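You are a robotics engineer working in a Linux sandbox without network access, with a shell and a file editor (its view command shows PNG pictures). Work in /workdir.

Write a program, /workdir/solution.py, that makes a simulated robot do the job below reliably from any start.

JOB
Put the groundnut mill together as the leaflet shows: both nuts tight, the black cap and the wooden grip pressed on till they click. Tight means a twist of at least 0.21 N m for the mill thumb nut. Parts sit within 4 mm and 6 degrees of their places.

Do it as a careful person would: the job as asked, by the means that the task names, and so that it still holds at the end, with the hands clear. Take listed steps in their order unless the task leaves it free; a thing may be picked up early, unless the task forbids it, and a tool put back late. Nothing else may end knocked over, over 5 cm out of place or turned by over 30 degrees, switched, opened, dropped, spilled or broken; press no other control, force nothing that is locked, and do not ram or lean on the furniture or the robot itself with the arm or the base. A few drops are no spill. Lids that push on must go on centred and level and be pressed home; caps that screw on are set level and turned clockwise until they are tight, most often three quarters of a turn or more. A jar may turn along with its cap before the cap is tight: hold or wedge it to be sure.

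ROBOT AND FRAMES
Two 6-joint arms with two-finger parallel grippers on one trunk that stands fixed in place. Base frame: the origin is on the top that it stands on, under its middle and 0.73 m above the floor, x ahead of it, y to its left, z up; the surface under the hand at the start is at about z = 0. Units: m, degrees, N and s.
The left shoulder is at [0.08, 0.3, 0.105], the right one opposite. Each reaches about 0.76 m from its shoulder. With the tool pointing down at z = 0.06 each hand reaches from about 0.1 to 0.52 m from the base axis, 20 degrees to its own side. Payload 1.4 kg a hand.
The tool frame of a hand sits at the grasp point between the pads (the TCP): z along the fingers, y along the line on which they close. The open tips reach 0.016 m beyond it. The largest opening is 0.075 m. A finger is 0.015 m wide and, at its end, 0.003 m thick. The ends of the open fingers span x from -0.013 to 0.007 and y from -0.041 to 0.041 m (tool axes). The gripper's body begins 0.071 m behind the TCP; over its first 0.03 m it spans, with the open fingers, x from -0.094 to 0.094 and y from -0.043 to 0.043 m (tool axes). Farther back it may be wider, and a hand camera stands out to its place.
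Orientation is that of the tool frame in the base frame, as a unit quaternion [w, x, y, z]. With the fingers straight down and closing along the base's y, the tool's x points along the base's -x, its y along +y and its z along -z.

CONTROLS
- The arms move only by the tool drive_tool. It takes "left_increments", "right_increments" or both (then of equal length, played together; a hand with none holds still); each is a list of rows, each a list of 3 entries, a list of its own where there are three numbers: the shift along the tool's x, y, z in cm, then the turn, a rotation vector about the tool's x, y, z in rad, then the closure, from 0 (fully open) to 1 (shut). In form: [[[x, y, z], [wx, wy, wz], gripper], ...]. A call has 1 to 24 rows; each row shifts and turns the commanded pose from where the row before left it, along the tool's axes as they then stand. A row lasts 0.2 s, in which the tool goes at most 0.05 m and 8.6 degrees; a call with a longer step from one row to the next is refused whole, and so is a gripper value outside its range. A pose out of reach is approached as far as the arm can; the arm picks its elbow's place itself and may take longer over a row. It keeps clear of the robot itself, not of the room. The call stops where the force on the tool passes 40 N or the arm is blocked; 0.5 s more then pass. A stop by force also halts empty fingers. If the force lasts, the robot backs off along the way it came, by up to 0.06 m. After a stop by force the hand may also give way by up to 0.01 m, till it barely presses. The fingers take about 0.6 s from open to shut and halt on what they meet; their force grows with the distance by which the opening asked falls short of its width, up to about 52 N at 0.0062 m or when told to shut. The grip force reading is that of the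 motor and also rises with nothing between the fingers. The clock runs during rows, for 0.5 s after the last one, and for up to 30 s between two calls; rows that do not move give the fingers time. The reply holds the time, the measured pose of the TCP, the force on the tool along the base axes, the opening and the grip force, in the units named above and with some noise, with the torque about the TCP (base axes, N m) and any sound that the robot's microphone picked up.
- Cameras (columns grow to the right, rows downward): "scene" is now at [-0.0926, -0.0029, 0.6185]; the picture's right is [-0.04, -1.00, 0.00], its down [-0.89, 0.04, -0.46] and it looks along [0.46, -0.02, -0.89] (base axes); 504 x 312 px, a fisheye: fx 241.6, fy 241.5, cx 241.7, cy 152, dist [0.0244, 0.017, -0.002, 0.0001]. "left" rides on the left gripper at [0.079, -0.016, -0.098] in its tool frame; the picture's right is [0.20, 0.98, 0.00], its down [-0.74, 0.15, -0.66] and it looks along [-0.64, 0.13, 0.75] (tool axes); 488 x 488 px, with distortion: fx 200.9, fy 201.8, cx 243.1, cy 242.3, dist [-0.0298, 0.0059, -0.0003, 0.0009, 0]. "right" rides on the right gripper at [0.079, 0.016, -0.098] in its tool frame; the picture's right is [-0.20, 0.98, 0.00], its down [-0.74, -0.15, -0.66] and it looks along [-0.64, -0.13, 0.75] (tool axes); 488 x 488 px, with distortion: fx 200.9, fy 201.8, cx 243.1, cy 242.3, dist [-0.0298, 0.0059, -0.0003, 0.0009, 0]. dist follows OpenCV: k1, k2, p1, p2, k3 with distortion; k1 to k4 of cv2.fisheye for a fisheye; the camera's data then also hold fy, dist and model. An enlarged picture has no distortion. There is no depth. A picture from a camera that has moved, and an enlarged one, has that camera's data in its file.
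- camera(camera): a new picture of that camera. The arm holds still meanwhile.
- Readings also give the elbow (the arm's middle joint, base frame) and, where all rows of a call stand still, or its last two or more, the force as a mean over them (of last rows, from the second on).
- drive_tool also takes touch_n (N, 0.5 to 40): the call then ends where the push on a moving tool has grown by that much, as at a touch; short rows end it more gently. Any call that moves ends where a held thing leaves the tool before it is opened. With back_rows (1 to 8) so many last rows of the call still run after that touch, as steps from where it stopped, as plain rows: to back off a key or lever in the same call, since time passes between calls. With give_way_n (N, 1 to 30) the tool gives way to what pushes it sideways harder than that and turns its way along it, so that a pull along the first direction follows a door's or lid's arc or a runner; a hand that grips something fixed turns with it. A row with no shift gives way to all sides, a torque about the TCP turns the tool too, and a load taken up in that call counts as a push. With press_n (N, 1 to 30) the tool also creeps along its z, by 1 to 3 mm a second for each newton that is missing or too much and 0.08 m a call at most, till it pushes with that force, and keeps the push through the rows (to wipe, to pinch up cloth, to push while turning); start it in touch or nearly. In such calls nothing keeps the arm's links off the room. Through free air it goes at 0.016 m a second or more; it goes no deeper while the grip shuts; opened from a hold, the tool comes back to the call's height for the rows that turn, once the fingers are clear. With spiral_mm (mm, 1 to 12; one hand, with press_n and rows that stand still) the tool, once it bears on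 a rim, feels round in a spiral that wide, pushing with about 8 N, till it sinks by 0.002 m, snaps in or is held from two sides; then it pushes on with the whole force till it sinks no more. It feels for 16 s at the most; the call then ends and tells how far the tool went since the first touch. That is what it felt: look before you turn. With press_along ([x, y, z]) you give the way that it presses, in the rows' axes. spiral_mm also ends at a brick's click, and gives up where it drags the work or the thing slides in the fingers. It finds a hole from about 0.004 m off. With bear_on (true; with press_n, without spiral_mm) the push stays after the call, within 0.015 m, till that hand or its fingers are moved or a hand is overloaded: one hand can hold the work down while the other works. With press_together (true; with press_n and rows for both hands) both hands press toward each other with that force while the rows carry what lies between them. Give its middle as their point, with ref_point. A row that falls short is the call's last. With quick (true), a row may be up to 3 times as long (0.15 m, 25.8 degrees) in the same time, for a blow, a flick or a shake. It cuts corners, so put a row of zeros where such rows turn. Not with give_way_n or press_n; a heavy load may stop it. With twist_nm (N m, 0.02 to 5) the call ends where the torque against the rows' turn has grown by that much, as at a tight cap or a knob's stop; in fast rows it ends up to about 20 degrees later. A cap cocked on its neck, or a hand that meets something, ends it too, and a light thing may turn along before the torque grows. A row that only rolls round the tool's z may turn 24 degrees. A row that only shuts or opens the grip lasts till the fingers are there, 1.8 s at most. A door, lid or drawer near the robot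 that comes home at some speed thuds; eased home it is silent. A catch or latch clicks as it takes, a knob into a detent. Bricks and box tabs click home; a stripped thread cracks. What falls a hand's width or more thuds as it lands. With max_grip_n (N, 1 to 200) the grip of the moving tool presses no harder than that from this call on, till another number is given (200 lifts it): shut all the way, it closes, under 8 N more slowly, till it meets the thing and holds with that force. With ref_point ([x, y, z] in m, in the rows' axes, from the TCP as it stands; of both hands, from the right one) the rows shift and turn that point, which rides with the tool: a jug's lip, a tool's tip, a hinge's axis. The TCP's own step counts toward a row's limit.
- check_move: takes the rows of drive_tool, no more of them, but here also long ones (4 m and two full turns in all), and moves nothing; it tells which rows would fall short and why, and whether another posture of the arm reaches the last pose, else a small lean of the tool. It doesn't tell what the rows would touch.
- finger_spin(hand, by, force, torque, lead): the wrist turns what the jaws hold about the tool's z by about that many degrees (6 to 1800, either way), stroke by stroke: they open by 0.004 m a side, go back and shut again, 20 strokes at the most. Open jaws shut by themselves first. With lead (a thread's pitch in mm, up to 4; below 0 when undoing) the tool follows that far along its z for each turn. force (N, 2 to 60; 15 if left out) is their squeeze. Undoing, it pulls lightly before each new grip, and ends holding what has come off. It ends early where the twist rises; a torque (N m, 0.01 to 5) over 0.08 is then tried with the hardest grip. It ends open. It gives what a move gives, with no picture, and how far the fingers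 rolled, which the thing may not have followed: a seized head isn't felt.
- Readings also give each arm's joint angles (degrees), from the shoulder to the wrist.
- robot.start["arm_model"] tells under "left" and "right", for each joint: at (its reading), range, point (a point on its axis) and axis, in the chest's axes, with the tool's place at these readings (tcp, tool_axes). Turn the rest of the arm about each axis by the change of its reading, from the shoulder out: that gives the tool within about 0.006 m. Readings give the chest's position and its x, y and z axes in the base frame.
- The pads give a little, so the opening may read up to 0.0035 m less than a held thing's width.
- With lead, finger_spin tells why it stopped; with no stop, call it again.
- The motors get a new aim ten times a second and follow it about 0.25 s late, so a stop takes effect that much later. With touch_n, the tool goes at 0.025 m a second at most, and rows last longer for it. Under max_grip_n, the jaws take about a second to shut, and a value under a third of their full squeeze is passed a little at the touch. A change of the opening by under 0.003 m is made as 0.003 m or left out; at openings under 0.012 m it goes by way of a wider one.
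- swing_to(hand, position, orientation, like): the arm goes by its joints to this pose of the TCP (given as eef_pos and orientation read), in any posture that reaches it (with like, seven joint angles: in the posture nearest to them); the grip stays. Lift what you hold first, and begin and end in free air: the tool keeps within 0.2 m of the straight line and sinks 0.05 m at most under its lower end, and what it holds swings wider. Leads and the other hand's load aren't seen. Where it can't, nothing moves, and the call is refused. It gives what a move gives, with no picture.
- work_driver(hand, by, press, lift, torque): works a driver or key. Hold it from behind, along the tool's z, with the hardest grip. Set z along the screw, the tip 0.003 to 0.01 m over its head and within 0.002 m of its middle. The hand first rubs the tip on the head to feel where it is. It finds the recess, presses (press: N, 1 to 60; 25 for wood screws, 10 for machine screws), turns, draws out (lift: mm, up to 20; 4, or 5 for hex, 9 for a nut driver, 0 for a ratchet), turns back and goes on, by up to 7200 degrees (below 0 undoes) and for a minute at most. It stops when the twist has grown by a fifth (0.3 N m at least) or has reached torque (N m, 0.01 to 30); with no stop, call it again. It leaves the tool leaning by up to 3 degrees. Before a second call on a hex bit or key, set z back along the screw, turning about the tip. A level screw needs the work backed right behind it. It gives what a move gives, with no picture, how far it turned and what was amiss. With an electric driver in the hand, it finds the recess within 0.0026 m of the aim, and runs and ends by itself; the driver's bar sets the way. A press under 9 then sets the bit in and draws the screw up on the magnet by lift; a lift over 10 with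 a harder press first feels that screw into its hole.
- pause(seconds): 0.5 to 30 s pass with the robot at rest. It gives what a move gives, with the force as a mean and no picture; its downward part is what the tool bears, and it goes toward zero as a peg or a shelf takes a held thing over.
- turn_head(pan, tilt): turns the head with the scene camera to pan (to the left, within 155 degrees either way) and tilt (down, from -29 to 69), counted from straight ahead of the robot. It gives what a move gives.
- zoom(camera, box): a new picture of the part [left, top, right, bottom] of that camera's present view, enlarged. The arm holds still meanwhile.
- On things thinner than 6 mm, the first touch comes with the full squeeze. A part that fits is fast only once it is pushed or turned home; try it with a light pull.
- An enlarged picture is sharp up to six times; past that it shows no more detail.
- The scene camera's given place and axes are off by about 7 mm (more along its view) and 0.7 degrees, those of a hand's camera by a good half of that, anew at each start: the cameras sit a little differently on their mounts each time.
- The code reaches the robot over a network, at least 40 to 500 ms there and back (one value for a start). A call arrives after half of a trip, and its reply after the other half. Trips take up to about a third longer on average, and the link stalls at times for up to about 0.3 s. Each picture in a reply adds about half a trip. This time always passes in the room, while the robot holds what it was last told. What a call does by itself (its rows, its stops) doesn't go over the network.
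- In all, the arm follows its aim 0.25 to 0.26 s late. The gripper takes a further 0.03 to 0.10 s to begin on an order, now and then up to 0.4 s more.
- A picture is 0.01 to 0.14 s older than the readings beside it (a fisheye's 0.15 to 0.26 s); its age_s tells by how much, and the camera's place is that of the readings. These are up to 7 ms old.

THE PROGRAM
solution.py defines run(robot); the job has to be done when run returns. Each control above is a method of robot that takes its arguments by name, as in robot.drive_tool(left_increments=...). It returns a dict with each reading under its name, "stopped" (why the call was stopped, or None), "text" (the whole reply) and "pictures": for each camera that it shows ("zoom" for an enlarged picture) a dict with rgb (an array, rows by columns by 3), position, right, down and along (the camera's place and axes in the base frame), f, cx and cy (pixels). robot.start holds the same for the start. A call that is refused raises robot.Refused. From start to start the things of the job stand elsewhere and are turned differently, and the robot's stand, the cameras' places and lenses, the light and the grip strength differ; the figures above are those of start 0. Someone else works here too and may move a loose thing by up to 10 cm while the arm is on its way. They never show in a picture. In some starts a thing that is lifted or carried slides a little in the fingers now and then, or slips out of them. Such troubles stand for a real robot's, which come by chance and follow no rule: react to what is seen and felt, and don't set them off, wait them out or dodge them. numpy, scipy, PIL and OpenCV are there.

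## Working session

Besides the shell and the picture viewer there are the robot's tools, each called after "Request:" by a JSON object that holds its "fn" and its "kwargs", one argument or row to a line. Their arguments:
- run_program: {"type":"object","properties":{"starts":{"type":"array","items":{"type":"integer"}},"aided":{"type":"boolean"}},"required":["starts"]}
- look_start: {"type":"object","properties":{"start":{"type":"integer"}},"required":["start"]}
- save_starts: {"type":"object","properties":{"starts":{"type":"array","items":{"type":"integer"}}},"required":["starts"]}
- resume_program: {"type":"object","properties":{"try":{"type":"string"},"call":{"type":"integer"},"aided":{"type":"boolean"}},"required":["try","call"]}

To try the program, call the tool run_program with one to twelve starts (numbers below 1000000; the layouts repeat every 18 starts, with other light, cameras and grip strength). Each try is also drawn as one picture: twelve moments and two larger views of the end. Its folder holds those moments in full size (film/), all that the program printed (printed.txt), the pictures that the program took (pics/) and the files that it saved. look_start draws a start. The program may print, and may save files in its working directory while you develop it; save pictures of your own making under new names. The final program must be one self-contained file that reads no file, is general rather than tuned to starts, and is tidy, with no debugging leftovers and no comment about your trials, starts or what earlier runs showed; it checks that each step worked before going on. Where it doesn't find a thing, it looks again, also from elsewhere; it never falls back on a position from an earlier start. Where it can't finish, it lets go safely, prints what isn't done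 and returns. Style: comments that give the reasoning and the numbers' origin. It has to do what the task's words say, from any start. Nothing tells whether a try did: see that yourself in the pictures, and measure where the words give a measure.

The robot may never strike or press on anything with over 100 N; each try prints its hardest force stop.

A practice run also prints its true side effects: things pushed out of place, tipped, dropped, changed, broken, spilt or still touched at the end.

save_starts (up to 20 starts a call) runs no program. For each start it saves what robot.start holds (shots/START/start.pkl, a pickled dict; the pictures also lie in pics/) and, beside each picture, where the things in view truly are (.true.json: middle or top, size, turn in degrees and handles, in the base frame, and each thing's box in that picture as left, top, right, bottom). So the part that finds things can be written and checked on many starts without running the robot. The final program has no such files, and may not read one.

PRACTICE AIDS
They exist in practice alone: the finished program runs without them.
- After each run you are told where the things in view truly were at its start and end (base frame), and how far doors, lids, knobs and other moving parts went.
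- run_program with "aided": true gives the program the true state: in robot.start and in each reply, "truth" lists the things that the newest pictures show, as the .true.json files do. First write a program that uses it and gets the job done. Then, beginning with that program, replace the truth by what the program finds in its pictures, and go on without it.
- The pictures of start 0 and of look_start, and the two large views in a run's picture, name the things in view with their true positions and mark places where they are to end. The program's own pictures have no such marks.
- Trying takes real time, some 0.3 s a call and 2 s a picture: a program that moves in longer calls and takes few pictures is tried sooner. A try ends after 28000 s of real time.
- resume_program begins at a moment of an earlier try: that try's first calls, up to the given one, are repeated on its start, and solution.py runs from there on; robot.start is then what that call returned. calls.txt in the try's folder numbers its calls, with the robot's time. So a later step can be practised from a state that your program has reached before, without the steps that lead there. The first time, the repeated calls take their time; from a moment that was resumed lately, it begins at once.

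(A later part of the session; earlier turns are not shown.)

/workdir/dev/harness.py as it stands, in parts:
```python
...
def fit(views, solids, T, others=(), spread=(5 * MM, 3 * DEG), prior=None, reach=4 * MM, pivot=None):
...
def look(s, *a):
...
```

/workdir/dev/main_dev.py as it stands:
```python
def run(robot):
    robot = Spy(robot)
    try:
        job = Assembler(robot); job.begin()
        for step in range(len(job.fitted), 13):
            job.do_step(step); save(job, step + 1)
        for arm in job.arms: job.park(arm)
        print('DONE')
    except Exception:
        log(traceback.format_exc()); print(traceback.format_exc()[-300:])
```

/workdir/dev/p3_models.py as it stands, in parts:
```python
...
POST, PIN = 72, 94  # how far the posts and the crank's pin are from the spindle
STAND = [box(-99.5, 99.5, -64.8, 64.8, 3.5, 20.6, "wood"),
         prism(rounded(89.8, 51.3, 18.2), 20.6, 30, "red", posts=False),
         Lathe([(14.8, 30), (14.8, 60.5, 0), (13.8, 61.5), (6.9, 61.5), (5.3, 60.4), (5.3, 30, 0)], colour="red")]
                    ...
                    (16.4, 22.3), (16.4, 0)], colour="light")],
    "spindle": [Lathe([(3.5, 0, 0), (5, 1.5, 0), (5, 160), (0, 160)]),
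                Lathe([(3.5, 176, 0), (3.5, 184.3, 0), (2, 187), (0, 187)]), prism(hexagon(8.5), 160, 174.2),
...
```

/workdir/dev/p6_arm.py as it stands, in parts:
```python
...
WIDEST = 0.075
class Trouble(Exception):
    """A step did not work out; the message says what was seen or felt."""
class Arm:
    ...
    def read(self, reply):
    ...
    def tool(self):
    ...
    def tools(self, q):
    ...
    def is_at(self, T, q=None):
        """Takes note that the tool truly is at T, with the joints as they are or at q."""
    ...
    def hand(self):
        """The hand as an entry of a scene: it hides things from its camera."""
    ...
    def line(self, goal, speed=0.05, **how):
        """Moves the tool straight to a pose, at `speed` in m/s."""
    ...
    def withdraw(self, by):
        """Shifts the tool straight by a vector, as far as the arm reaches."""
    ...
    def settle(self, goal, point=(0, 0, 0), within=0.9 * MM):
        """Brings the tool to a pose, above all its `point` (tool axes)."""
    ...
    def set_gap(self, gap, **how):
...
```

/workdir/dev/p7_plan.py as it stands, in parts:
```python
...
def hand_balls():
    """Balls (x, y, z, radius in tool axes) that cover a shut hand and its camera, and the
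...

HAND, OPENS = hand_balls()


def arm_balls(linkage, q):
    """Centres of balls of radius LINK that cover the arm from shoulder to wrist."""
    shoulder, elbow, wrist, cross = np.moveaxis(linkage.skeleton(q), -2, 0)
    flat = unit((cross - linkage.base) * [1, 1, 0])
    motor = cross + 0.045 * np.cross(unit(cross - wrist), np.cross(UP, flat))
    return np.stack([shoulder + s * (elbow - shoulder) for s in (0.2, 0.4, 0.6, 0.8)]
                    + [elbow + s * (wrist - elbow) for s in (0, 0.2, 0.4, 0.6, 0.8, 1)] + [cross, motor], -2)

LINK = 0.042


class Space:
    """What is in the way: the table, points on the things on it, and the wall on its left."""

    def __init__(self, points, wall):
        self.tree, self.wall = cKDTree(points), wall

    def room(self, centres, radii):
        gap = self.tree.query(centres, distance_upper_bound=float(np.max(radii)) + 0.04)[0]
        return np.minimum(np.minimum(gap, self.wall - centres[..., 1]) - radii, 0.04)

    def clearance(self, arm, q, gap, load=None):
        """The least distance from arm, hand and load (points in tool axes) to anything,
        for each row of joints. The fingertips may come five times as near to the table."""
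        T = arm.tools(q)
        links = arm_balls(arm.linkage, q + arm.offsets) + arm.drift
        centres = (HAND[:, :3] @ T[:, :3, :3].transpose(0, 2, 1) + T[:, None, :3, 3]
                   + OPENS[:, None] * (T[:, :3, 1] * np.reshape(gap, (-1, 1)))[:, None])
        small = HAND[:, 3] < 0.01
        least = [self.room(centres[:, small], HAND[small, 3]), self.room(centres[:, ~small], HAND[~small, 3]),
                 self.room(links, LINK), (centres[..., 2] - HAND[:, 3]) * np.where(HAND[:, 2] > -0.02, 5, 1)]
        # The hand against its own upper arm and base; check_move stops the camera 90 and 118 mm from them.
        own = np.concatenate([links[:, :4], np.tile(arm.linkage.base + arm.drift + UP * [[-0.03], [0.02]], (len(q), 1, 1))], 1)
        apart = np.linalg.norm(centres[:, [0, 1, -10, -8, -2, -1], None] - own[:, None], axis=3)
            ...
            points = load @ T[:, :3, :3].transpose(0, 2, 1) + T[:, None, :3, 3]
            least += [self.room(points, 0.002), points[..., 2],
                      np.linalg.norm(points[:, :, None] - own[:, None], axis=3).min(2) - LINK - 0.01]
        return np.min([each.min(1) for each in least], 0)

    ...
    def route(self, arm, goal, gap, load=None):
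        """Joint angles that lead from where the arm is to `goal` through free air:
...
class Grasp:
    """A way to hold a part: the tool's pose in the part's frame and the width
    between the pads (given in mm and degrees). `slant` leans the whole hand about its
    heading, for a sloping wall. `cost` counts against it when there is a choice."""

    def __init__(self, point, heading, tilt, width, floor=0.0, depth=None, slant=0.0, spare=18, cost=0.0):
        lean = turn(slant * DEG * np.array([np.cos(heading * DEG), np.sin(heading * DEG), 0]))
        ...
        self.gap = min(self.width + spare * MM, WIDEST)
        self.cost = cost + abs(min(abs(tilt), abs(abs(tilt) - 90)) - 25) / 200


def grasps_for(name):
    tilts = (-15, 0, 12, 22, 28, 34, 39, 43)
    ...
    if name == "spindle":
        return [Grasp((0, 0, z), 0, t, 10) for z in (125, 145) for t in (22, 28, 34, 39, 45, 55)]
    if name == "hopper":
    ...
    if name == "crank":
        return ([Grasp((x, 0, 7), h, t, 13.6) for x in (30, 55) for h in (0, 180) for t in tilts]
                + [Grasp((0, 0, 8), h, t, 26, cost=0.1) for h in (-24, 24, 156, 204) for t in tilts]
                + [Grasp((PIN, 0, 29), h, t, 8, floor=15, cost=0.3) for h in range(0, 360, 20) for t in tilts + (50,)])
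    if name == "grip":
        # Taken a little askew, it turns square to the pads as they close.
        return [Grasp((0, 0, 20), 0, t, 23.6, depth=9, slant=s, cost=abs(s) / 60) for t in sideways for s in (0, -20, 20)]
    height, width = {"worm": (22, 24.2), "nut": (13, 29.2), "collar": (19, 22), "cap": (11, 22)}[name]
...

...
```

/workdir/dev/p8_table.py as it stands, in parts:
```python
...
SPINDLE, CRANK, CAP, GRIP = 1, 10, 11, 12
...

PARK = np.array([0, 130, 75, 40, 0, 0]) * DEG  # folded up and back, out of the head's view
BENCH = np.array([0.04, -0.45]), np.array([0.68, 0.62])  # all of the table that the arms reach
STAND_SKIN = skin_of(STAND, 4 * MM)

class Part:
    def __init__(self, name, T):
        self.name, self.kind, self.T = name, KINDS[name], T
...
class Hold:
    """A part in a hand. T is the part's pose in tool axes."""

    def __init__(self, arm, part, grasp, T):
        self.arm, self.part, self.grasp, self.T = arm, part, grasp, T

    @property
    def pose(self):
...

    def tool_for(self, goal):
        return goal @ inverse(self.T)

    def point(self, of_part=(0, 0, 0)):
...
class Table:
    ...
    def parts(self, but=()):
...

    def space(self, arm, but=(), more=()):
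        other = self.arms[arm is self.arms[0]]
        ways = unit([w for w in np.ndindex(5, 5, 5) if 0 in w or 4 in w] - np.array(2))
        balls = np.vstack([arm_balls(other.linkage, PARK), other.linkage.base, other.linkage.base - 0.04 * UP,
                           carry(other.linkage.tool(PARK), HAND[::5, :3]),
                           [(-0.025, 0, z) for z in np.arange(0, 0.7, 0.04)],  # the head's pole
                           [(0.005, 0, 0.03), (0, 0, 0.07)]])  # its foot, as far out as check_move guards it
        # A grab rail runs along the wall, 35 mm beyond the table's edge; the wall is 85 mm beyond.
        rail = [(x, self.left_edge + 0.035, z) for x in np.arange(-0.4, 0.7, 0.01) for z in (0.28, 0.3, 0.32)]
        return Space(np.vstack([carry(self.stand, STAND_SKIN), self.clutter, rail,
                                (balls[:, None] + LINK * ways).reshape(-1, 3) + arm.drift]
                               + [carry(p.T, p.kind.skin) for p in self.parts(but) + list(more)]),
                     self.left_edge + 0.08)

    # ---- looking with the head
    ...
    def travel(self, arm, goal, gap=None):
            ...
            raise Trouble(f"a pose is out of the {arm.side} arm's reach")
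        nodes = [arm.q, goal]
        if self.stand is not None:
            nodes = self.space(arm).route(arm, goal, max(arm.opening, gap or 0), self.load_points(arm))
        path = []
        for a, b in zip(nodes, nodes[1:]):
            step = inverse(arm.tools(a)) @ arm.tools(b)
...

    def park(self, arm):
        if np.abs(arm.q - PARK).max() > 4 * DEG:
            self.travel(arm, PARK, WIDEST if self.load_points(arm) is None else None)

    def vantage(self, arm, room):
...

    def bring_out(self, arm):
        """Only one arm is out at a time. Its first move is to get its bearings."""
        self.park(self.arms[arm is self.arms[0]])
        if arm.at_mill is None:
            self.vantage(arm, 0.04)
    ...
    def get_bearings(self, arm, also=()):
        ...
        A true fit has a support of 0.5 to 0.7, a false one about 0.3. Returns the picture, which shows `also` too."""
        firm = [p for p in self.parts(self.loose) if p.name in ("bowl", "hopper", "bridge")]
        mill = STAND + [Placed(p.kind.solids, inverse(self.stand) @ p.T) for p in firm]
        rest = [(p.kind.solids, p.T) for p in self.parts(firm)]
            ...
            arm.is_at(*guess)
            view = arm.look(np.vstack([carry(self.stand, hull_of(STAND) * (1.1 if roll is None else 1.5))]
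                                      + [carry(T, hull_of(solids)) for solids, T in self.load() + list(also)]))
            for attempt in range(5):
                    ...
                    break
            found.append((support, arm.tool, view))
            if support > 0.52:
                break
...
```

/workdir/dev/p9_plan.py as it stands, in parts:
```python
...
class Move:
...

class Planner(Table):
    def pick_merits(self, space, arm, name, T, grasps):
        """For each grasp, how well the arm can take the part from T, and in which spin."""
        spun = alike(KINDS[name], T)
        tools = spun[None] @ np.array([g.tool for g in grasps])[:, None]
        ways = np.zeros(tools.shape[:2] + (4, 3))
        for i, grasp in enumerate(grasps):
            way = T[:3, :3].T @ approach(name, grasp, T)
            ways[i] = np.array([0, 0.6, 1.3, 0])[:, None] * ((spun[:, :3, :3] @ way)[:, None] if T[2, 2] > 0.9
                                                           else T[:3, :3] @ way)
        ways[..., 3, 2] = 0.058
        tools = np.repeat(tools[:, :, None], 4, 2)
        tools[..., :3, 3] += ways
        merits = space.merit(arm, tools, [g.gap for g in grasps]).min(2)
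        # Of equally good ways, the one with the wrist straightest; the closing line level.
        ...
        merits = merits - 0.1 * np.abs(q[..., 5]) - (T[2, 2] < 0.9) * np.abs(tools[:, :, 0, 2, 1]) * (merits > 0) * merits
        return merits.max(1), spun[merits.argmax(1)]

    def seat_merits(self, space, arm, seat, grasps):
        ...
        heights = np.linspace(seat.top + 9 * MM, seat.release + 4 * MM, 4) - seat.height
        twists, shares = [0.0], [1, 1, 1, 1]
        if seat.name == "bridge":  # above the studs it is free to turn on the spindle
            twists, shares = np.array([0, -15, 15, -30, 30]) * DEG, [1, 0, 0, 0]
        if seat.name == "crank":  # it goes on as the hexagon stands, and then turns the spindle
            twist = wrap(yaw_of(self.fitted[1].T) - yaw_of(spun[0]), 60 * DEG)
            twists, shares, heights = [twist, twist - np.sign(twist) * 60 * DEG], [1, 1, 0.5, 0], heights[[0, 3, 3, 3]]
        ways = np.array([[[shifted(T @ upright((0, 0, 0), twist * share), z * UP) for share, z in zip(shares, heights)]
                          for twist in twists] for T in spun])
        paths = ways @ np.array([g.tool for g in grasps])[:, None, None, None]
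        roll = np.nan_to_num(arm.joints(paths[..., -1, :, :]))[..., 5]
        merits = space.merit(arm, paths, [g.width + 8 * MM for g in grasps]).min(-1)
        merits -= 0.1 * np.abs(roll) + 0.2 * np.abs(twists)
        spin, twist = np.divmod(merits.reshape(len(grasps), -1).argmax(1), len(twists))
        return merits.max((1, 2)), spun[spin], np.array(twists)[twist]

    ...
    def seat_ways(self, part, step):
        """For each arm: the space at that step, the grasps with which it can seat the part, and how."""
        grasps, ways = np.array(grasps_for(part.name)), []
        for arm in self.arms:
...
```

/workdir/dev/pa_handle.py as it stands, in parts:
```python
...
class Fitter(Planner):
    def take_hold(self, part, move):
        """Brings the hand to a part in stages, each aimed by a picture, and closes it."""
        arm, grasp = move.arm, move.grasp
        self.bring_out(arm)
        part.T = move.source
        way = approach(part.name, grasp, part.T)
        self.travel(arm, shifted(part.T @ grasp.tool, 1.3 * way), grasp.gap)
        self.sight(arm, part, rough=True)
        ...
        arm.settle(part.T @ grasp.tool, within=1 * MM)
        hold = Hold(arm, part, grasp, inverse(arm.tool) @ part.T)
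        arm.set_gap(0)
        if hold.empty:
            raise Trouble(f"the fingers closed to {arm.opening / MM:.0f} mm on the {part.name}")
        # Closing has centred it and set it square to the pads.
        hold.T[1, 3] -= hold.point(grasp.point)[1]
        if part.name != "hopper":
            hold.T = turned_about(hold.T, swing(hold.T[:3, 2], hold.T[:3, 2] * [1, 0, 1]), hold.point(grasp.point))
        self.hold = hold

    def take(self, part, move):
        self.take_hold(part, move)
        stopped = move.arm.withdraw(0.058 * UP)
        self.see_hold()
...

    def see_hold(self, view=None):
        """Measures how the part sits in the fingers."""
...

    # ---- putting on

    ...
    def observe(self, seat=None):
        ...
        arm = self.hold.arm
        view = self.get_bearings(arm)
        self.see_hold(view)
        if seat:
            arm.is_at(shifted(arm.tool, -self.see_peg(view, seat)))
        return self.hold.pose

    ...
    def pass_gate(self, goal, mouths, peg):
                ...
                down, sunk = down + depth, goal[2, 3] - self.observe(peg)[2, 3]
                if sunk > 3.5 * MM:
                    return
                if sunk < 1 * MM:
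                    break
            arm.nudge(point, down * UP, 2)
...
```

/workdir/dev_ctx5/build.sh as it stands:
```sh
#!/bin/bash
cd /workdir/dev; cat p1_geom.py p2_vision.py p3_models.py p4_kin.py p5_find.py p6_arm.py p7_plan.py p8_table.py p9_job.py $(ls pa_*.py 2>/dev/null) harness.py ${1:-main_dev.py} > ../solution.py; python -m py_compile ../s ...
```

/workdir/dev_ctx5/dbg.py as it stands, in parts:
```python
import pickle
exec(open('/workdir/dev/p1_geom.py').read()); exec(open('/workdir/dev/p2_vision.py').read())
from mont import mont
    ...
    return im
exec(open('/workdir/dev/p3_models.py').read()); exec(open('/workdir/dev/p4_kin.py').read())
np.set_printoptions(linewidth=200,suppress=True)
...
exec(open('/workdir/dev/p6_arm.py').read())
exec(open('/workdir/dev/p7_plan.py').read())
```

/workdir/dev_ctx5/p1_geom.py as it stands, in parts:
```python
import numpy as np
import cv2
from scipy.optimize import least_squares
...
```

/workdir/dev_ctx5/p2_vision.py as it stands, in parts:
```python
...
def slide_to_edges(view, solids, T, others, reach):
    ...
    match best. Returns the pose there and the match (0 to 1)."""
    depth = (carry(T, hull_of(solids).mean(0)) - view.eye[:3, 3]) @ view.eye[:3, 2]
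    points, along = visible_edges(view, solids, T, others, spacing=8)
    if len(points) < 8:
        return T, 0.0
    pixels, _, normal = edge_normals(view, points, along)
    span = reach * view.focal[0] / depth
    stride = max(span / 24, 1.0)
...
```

```bash
cd /workdir/dev; mkdir -p bak/v033 && cp p*.py harness.py main_dev.py bak/v033/
python - <<'EOF'
import re
def sub(f,a,b,n=1):
    s=open(f).read(); assert s.count(a)>=1,(f,a[:60]); open(f,'w').write(s.replace(a,b,n))
# ---------- p7: the robot's own parts as rods
f='p7_plan.py'
sub(f,'''HAND, OPENS = hand_balls()

''','''HAND, OPENS = hand_balls()


def hand_centres(T, gap):
    """Where the hand's balls are, for rows of tool poses."""
    return (HAND[:, :3] @ T[:, :3, :3].transpose(0, 2, 1) + T[:, None, :3, 3]
            + OPENS[:, None] * (T[:, :3, 1] * np.reshape(gap, (-1, 1)))[:, None])

''')
sub(f,'''LINK = 0.042

''','''LINK = 0.042


def robot_rods(linkage, q):
    """Rods (end, end, radius) round the trunk, both arms' feet and one arm at rest. The robot
    keeps a hand, reckoned as fully open and where it is read to be, out of them. Their sizes
    are fitted to where check_move stops a hand; the metal itself is some 12 mm slimmer."""
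    shoulder, elbow, wrist, cross = linkage.skeleton(q)
    x, y = linkage.base[:2]
    rods = [((0, 0, 0), (0, 0, 0.04), 55), ((-0.01, 0, 0), (-0.01, 0, 0.65), 35), (shoulder, shoulder, 57),
            (shoulder, elbow, 45), (elbow, wrist, 45), (cross, linkage.tool(q)[:3, 3], 110)]
    rods += [((x, side - 0.07, 0.039), (x, side + 0.07, 0.039), 44) for side in (y, -y)]
    return [(np.array(a), np.array(b), radius * MM) for a, b, radius in rods]


def from_line(points, a, b):
    """The distances from points to the stretch from a to b."""
    along, off = unit(b - a), points - a
    return np.linalg.norm(off - np.clip(off @ along, 0, length(b - a))[..., None] * along, axis=-1)

''')
sub(f,'''    """What is in the way: the table, points on the things on it, and the wall on its left."""

    def __init__(self, points, wall):
        self.tree, self.wall = cKDTree(points), wall
''','''    """What is in the way: the table, points on the things on it, the wall on its left and the robot."""

    def __init__(self, points, wall, rods):
        self.tree, self.wall, self.rods = cKDTree(points), wall, rods

    def from_robot(self, centres, radii):
        """The least distance from each row of balls to the robot's rods, as a column."""
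        middles, least = centres.mean(1), np.full(len(centres), 0.08)
        size = np.max(np.linalg.norm(centres[0] - middles[0], axis=1) + radii) + 0.02
        for a, b, radius in self.rods:
            near = from_line(middles, a, b) < size + radius + least
            least[near] = np.minimum(least[near], (from_line(centres[near], a, b) - radii).min(1) - radius)
        return least[:, None]
''')
sub(f,'''        centres = (HAND[:, :3] @ T[:, :3, :3].transpose(0, 2, 1) + T[:, None, :3, 3]
                   + OPENS[:, None] * (T[:, :3, 1] * np.reshape(gap, (-1, 1)))[:, None])
        small = HAND[:, 3] < 0.01
''','''        centres, small = hand_centres(T, gap), HAND[:, 3] < 0.01
''')
sub(f,'''        # The hand against its own upper arm and base; check_move stops the camera 90 and 118 mm from them.
''','''        # The readings' error shifts with the posture, so room from the robot's guard counts half.
        least += [self.from_robot(hand_centres(arm.linkage.tool(q), WIDEST), HAND[:, 3]) / 2,
                  self.from_robot(centres, HAND[:, 3] - 0.012), self.from_robot(links[:, 4:], LINK)]
        # The hand against its own upper arm and base; check_move stops the camera 90 and 118 mm from them.
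''')
sub(f,'''            least += [self.room(points, 0.002), points[..., 2],
''','''            least += [self.room(points, 0.002), points[..., 2], self.from_robot(points, -0.01),
''')
sub(f,'''    heading, for a sloping wall. `cost` counts against it when there is a choice."""

    def __init__(self, point, heading, tilt, width, floor=0.0, depth=None, slant=0.0, spare=18, cost=0.0):''','''    heading, for a sloping wall. `cost`, and a tilt other than the `best`, count against it."""

    def __init__(self, point, heading, tilt, width, floor=0.0, depth=None, slant=0.0, spare=18, cost=0.0, best=25):''')
sub(f,'''cost + abs(min(abs(tilt), abs(abs(tilt) - 90)) - 25) / 200
''','''cost + abs(abs(tilt) - best) / 200

    def as_held(self, T):
        """This grasp with the part at T in the hand."""
        grasp = copy.copy(self)
        grasp.tool = inverse(T)
        return grasp
''')
sub(f,'def grasps_for(name):','def grasps_for(name, seating=False):')
sub(f,'''Grasp((0, 0, z), 0, t, 10) for z in (125, 145) for t in (22, 28, 34, 39, 45, 55)]''',
 '''Grasp((0, 0, z), 0, t, 10, cost=(z - 125) / 150) for z in (125, 145) for t in (22, 28, 34, 39, 45, 55)]''')
sub(f,'''        return ([Grasp((x, 0, 7), h, t, 13.6) for x in (30, 55) for h in (0, 180) for t in tilts]
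                + [Grasp((0, 0, 8), h, t, 26, cost=0.1) for h in (-24, 24, 156, 204) for t in tilts]
                + [Grasp((PIN, 0, 29), h, t, 8, floor=15, cost=0.3) for h in range(0, 360, 20) for t in tilts + (50,)])
''','''        # Held by its hub it swings down between the pads; that will do only to shift it on the table.
        return ([Grasp((x, 0, 7), h, t, 13.6) for x in (30, 55) for h in (0, 180) for t in tilts + (48, 54)]
                + [Grasp((0, 0, 8), h, t, 26, cost=0.6) for h in (-24, 24, 156, 204) for t in tilts if not seating])
''')
sub(f,'''        return [Grasp((0, 0, 20), 0, t, 23.6, depth=9, slant=s, cost=abs(s) / 60) for t in sideways for s in (0, -20, 20)]''',
'''        # The less the hand is tilted at the pin, the more of the mill its camera sees.
        return [Grasp((0, 0, 20), 0, t, 23.6, depth=9, slant=s, cost=abs(s) / 60, best=58)
                for t in sideways for s in (0, -20, 20)]''')
sub('p1_geom.py','import numpy as np\n','import copy\n\nimport numpy as np\n')
sub('p3_models.py','Lathe([(3.5, 0, 0), (5, 1.5, 0), (5, 160)','Lathe([(3.5, 0, 0), (5, 1.5), (5, 160)')
# ---------- p2: slide_to_edges depth
sub('p2_vision.py','''    depth = (carry(T, hull_of(solids).mean(0)) - view.eye[:3, 3]) @ view.eye[:3, 2]
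    points, along = visible_edges(view, solids, T, others, spacing=8)
    if len(points) < 8:
        return T, 0.0
''','''    points, along = visible_edges(view, solids, T, others, spacing=8)
    if len(points) < 8:
        return T, 0.0
    depth = (points.mean(0) - view.eye[:3, 3]) @ view.eye[:3, 2]
''')
# ---------- p8
f='p8_table.py'
sub(f,'''PARK = np.array([0, 130, 75, 40, 0, 0]) * DEG  # folded up and back, out of the head's view
''','''PARK = np.array([0, 130, 75, 40, 0, 0]) * DEG  # folded up and back, out of the head's view
''')
sub(f,'''class Part:
''','''def tucking(arm):
    """The way from the parking pose to one in which the arm has turned its shoulder to the
    back. That makes room for the other hand at its foot. It turns inwards, standing nearly straight."""
    back = -170 * np.sign(arm.linkage.base[1])
    return [PARK] + list(np.array([[0, 100, 35, 0, 0, 0], [back, 100, 35, 0, 0, 0], [back, 90, 22, 0, 0, 0]]) * DEG)


def is_tucked(arm):
    return abs(arm.q[0]) > 150 * DEG


def is_parked(arm):
    return is_tucked(arm) or np.abs(arm.q - PARK).max() < 4 * DEG


def at_foot(arm, part):
    return length((part.middle - arm.linkage.base)[:2]) < 0.2


class Part:
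''')
sub(f,'''    """A part in a hand. T is the part's pose in tool axes."""

    def __init__(self, arm, part, grasp, T):
        self.arm, self.part, self.grasp, self.T = arm, part, grasp, T
''','''    """A part in a hand. T is the part's pose in tool axes as last seen, `gripped` that
    which it had when the fingers closed or when it had last clearly slid."""

    def __init__(self, arm, part, grasp, T):
        self.arm, self.part, self.grasp, self.T, self.gripped = arm, part, grasp, T, T
        self.threaded = False  # whether it is on its peg
''')
sub(f,'''        other = self.arms[arm is self.arms[0]]
        ways = unit([w for w in np.ndindex(5, 5, 5) if 0 in w or 4 in w] - np.array(2))
        balls = np.vstack([arm_balls(other.linkage, PARK), other.linkage.base, other.linkage.base - 0.04 * UP,
                           carry(other.linkage.tool(PARK), HAND[::5, :3]),
                           [(-0.025, 0, z) for z in np.arange(0, 0.7, 0.04)],  # the head's pole
                           [(0.005, 0, 0.03), (0, 0, 0.07)]])  # its foot, as far out as check_move guards it
''','''        """What is in an arm's way, less some parts (the first being the one it is to take) and with some more."""
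        other = self.other(arm)
        rest = tucking(other)[-1] if is_tucked(other) or but and at_foot(other, but[0]) else PARK
''')
sub(f,'''        return Space(np.vstack([carry(self.stand, STAND_SKIN), self.clutter, rail,
                                (balls[:, None] + LINK * ways).reshape(-1, 3) + arm.drift]
                               + [carry(p.T, p.kind.skin) for p in self.parts(but) + list(more)]),
                     self.left_edge + 0.08)
''','''        return Space(np.vstack([carry(self.stand, STAND_SKIN), self.clutter, rail]
                               + [carry(p.T, p.kind.skin) for p in self.parts(but) + list(more)]),
                     self.left_edge + 0.08, robot_rods(other.linkage, rest))
''')
sub(f,'''    def space(self, arm''','''    def other(self, arm):
        return self.arms[arm is self.arms[0]]

    def space(self, arm''')
sub(f,'''        nodes = [arm.q, goal]
        if self.stand is not None:
            nodes = self.space(arm).route(arm, goal, max(arm.opening, gap or 0), self.load_points(arm))
        path = []
''','''        if is_tucked(arm):
            self.sweep(arm, tucking(arm)[::-1])
        nodes = [arm.q, goal]
        if self.stand is not None:
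            nodes = self.space(arm).route(arm, goal, max(arm.opening, gap or 0), self.load_points(arm))
        self.sweep(arm, nodes, gap)

    def sweep(self, arm, nodes, gap=None):
        """Takes the joints from node to node, easing in and out of each leg."""
        path = []
''')
sub(f,'''    def park(self, arm):
        if np.abs(arm.q - PARK).max() > 4 * DEG:
            self.travel(arm, PARK, WIDEST if self.load_points(arm) is None else None)
''','''    def park(self, arm, tucked=False):
        if not is_parked(arm):
            self.travel(arm, PARK, WIDEST if self.load_points(arm) is None else None)
        if tucked and not is_tucked(arm):
            self.sweep(arm, tucking(arm))
''')
sub(f,'''    def bring_out(self, arm):
        """Only one arm is out at a time. Its first move is to get its bearings."""
        self.park(self.arms[arm is self.arms[0]])
''','''    def bring_out(self, arm, part=None):
        """Only one arm is out at a time. Its first move is to get its bearings."""
        self.park(self.other(arm), part and at_foot(self.other(arm), part))
''')
sub(f,'''        firm = [p for p in self.parts(self.loose) if p.name in ("bowl", "hopper", "bridge")]
        mill =''','''        level = arm.tool[2, 2] > -0.6  # the camera of a level hand looks up, and sees only the top of the mill
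        firm = [p for p in self.parts(self.loose)
                if p.name in ("bowl", "hopper", "bridge") + ("nut", "collar", "crank", "cap") * bool(level)]
        mill =''')
sub(f,'''            view = arm.look(np.vstack([carry(self.stand, hull_of(STAND) * (1.1 if roll is None else 1.5))]
''','''            view = arm.look(np.vstack([carry(self.stand, hull_of(mill) * (1.1 if roll is None else 1.5))]
''')
sub(f,'''            found.append((support, arm.tool, view))
''','''            support *= min(len(visible_edges(view, mill, self.stand, others)[0]) / 100, 1)  # few edges fit anywhere
            found.append((support, arm.tool, view))
''')
EOF
grep -n "Grasp(" pb_job.py
```

```text
137:                tools = spun @ Grasp((0, 0, 13), 0, tilt, 29.2, depth=7).tool
231:        clamps = [Grasp((PIN, 0, 35.6), 180 + h, 90, 71, depth=10, slant=s, cost=abs(h) / 100)
```

```bash
cd /workdir/dev; python - <<'EOF'
def sub(f,a,b,n=1):
    s=open(f).read(); assert s.count(a)>=1,(f,a[:60]); open(f,'w').write(s.replace(a,b,n))
f='p9_plan.py'
sub(f,'''class Planner(Table):
''','''class Planner(Table):
    def __init__(self, robot):
        super().__init__(robot)
        self.mishaps = []  # (arm, tool pose) wherever taking or seating a part has failed

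    def wary(self, arm, tools, merits):
        """Marks down the merits of tool poses close to those that have failed; three failures rule one out."""
        for failed, T in self.mishaps:
            near = ((np.linalg.norm(tools[..., :3, 3] - T[:3, 3], axis=-1) < 0.02)
                    & (np.sum(tools[..., :3, :3] * T[:3, :3], (-2, -1)) > 1 + 2 * np.cos(14 * DEG)))
            merits = np.where(near & (failed is arm), 0.6 * np.minimum(merits, 0.3), merits)
        return merits

''')
sub(f,'''        return merits.max(1), spun[merits.argmax(1)]
''','''        merits = self.wary(arm, tools[:, :, 0], merits)
        return merits.max(1), spun[merits.argmax(1)]
''')
sub(f,'''        twists, shares = [0.0], [1, 1, 1, 1]
        if seat.name == "bridge":  # above the studs it is free to turn on the spindle
            twists, shares = np.array([0, -15, 15, -30, 30]) * DEG, [1, 0, 0, 0]
        if seat.name == "crank":  # it goes on as the hexagon stands, and then turns the spindle
            twist = wrap(yaw_of(self.fitted[1].T) - yaw_of(spun[0]), 60 * DEG)
            twists, shares, heights = [twist, twist - np.sign(twist) * 60 * DEG], [1, 1, 0.5, 0], heights[[0, 3, 3, 3]]
        ways = np.array([[[shifted(T @ upright((0, 0, 0), twist * share), z * UP) for share, z in zip(shares, heights)]
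                          for twist in twists] for T in spun])
''','''        twists, astray = np.zeros(1), np.zeros(len(spun))
        if seat.name == "bridge":  # above the studs it is free to turn on the spindle
            twists = np.array([0, -15, 15, -30, 30]) * DEG
        if seat.name == "crank":  # it goes on in any of the hexagon's six ways, and is turned to its place later
            hexagon_yaw = yaw_of(self.fitted[SPINDLE].T) if len(self.fitted) > SPINDLE else 0.0
            astray = wrap(hexagon_yaw - yaw_of(spun[0]) + np.arange(6) * 60 * DEG)
            spun = np.array([spun[0] @ upright((0, 0, 0), a) for a in astray])
        ways = np.array([[[shifted(T @ upright((0, 0, 0), twist * (z == heights[0])), z * UP) for z in heights]
                          for twist in twists] for T in spun])
''')
sub(f,'''        merits -= 0.1 * np.abs(roll) + 0.2 * np.abs(twists)
''','''        merits -= 0.1 * np.abs(roll) + 0.2 * np.abs(twists) + 0.15 * np.abs(astray)[:, None]
        merits = self.wary(arm, paths[..., 0, :, :], merits)
''')
sub(f,"spun[spin], np.array(twists)[twist]","spun[spin], twists[twist]")
sub(f,"grasps, ways = np.array(grasps_for(part.name)), []","grasps, ways = np.array(grasps_for(part.name, seating=True)), []")

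f='pa_handle.py'
sub(f,'''        arm, grasp = move.arm, move.grasp
        self.bring_out(arm)
''','''        arm, grasp = move.arm, move.grasp
        self.bring_out(arm, part)
''')
sub(f,'''        hold = Hold(arm, part, grasp, inverse(arm.tool) @ part.T)
        arm.set_gap(0)
        if hold.empty:
            raise Trouble(f"the fingers closed to {arm.opening / MM:.0f} mm on the {part.name}")
        # Closing has centred it and set it square to the pads.
        hold.T[1, 3] -= hold.point(grasp.point)[1]
        if part.name != "hopper":
            hold.T = turned_about(hold.T, swing(hold.T[:3, 2], hold.T[:3, 2] * [1, 0, 1]), hold.point(grasp.point))
        self.hold = hold

    def take(self, part, move):
        self.take_hold(part, move)
''','''        # Closing centres it and sets it square to the pads.
        T = inverse(arm.tool) @ part.T
        T[1, 3] -= carry(T, grasp.point)[1]
        if part.name != "hopper":
            T = turned_about(T, swing(T[:3, 2], T[:3, 2] * [1, 0, 1]), carry(T, grasp.point))
        hold = Hold(arm, part, grasp, T)
        arm.set_gap(0)
        if hold.empty:
            raise Trouble(f"the fingers closed to {arm.opening / MM:.0f} mm on the {part.name}")
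        self.hold = hold

    def take(self, part, move):
        try:
            self.take_hold(part, move)
        except Trouble:
            self.mishaps += [(move.arm, move.source @ move.grasp.tool)] * (part in self.loose)
            raise
''')
a=open(f).read(); i=a.index('    def see_hold('); j=a.index('    # ---- putting on')
a=a[:i]+'''    def see_hold(self, views=None):
        """Measures how the part sits in the fingers."""
        hold = self.hold
        arm, kind, T, pivot = hold.arm, hold.part.kind, hold.T, hold.grasp.point
        if hold.empty:
            raise Trouble(f"the {kind.name} has slipped out of the fingers")
        views = [copy.copy(view) for view in views or [arm.look(around(carry(hold.pose, kind.corners), 6 * MM))]]
        for view in views:  # all this goes on in the tool's axes
            view.eye = inverse(arm.tool) @ view.eye
        others = [(solids, inverse(arm.tool) @ T) for solids, T in [arm.hand()] + self.scene()]
        spread = (np.array([1.5, 0.7, 1.5]) * MM, np.array([2, 3, 2]) * DEG)
        seen, support, _ = fit(views, kind.solids, T, others, spread, hold.gripped, 2.5 * MM, pivot)
        if support < 0.45:  # it has slid between the pads or, unless its peg holds it upright, turned on them
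            turns = [(0, a, 0) for a in (0, -6, 6, -12, 12, -20, 20, -30, 30)]
            turns += [a * T[:3, :3] @ unit(np.cross(pivot, UP)) for a in (-16, -8, 8, 16) if kind.name == "hopper"]
            starts = sorted((slide_to_edges(views[0], kind.solids, turned_about(T, np.multiply(by, DEG), hold.point(pivot)),
                                            others, 0.012) for by in turns[:1 if hold.threaded else None]),
                            key=lambda start: -start[1])
            spread = (np.array([8, 1, 8]) * MM, spread[1] if hold.threaded else np.array([5, 20, 5]) * DEG)
            for start, _ in starts[:3]:
                other = fit(views, kind.solids, start, others, spread, T, 3 * MM, pivot)
                if other[1] > support + 0.08:
                    seen, support, _ = other
        if not kind.period:  # a round part's spin does not show
            seen = pose(seen[:3, 3], turn(swing(T[:3, 2], seen[:3, 2])) @ T[:3, :3])
        hold.T, slid = seen, inverse(hold.gripped) @ seen
        if support > 0.45 and (length(carry(slid, pivot) - pivot) > 2.5 * MM or length(turn_of(slid)) > 5 * DEG):
            hold.gripped = seen

    def put_down(self, target):
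        """Sets the held part on the table. If it has swung far round in the fingers,
        the hand comes down as it took it, and the table swings it back."""
        hold, arm = self.hold, self.hold.arm
        self.travel(arm, shifted(self.setting_down(target), 0.035 * UP))
        self.see_hold()
        arm.settle(shifted(self.setting_down(target), 0.02 * UP), within=3 * MM)
        arm.line(shifted(target @ self.hold.as_on_table().tool, -3 * MM * UP), 0.025, touch_n=20)
        arm.set_gap(hold.grasp.gap)
        hold.part.T, hold.part.reach, self.hold = target, 1.0, None
        arm.withdraw(approach(hold.part.name, hold.grasp, target))

    def setting_down(self, target):
        """The tool's pose as the held part first touches the table on its way to a target."""
        tool = target @ self.hold.as_on_table().tool
        return shifted(tool, -carry(tool @ self.hold.T, self.hold.part.kind.skin)[:, 2].min() * UP)

'''+a[j:]
open(f,'w').write(a)
sub(f,'''        view = self.get_bearings(arm)
        self.see_hold(view)
        if seat:
            arm.is_at(shifted(arm.tool, -self.see_peg(view, seat)))
''','''        views = [self.get_bearings(arm)]
        if self.hold.part.name == "spindle":  # its tip hangs far below the pads; a second eye gives its depth
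            views.append(self.head_view(carry(self.hold.pose, [[0, 0, 0], [0, 0, 0.1]])))
        self.see_hold(views)
        if seat:
            arm.is_at(shifted(arm.tool, -self.see_peg(views[0], seat)))
''')
sub(f,'''                if sunk > 3.5 * MM:
                    return
''','''                if sunk > 3.5 * MM:
                    self.hold.threaded = True
                    return
''')
sub(f,'''        self.bring_out(arm)
        self.travel(arm, hold.tool_for(move.at(seat.top + 15 * MM, move.twist)))
''','''        self.bring_out(arm)
        self.travel(arm, hold.tool_for(move.at(seat.top + 15 * MM, move.twist)))
        hold.threaded = False
''')
sub('p8_table.py','''    def tool_for(self, goal):
''','''    def as_on_table(self):
        """The grasp that it will have once it rests on the table."""
        swung = length(turn_of(self.T @ self.grasp.tool)) > 15 * DEG
        return self.grasp if swung else self.grasp.as_held(self.T)

    def tool_for(self, goal):
''')
EOF
```

```text
(no output)
```

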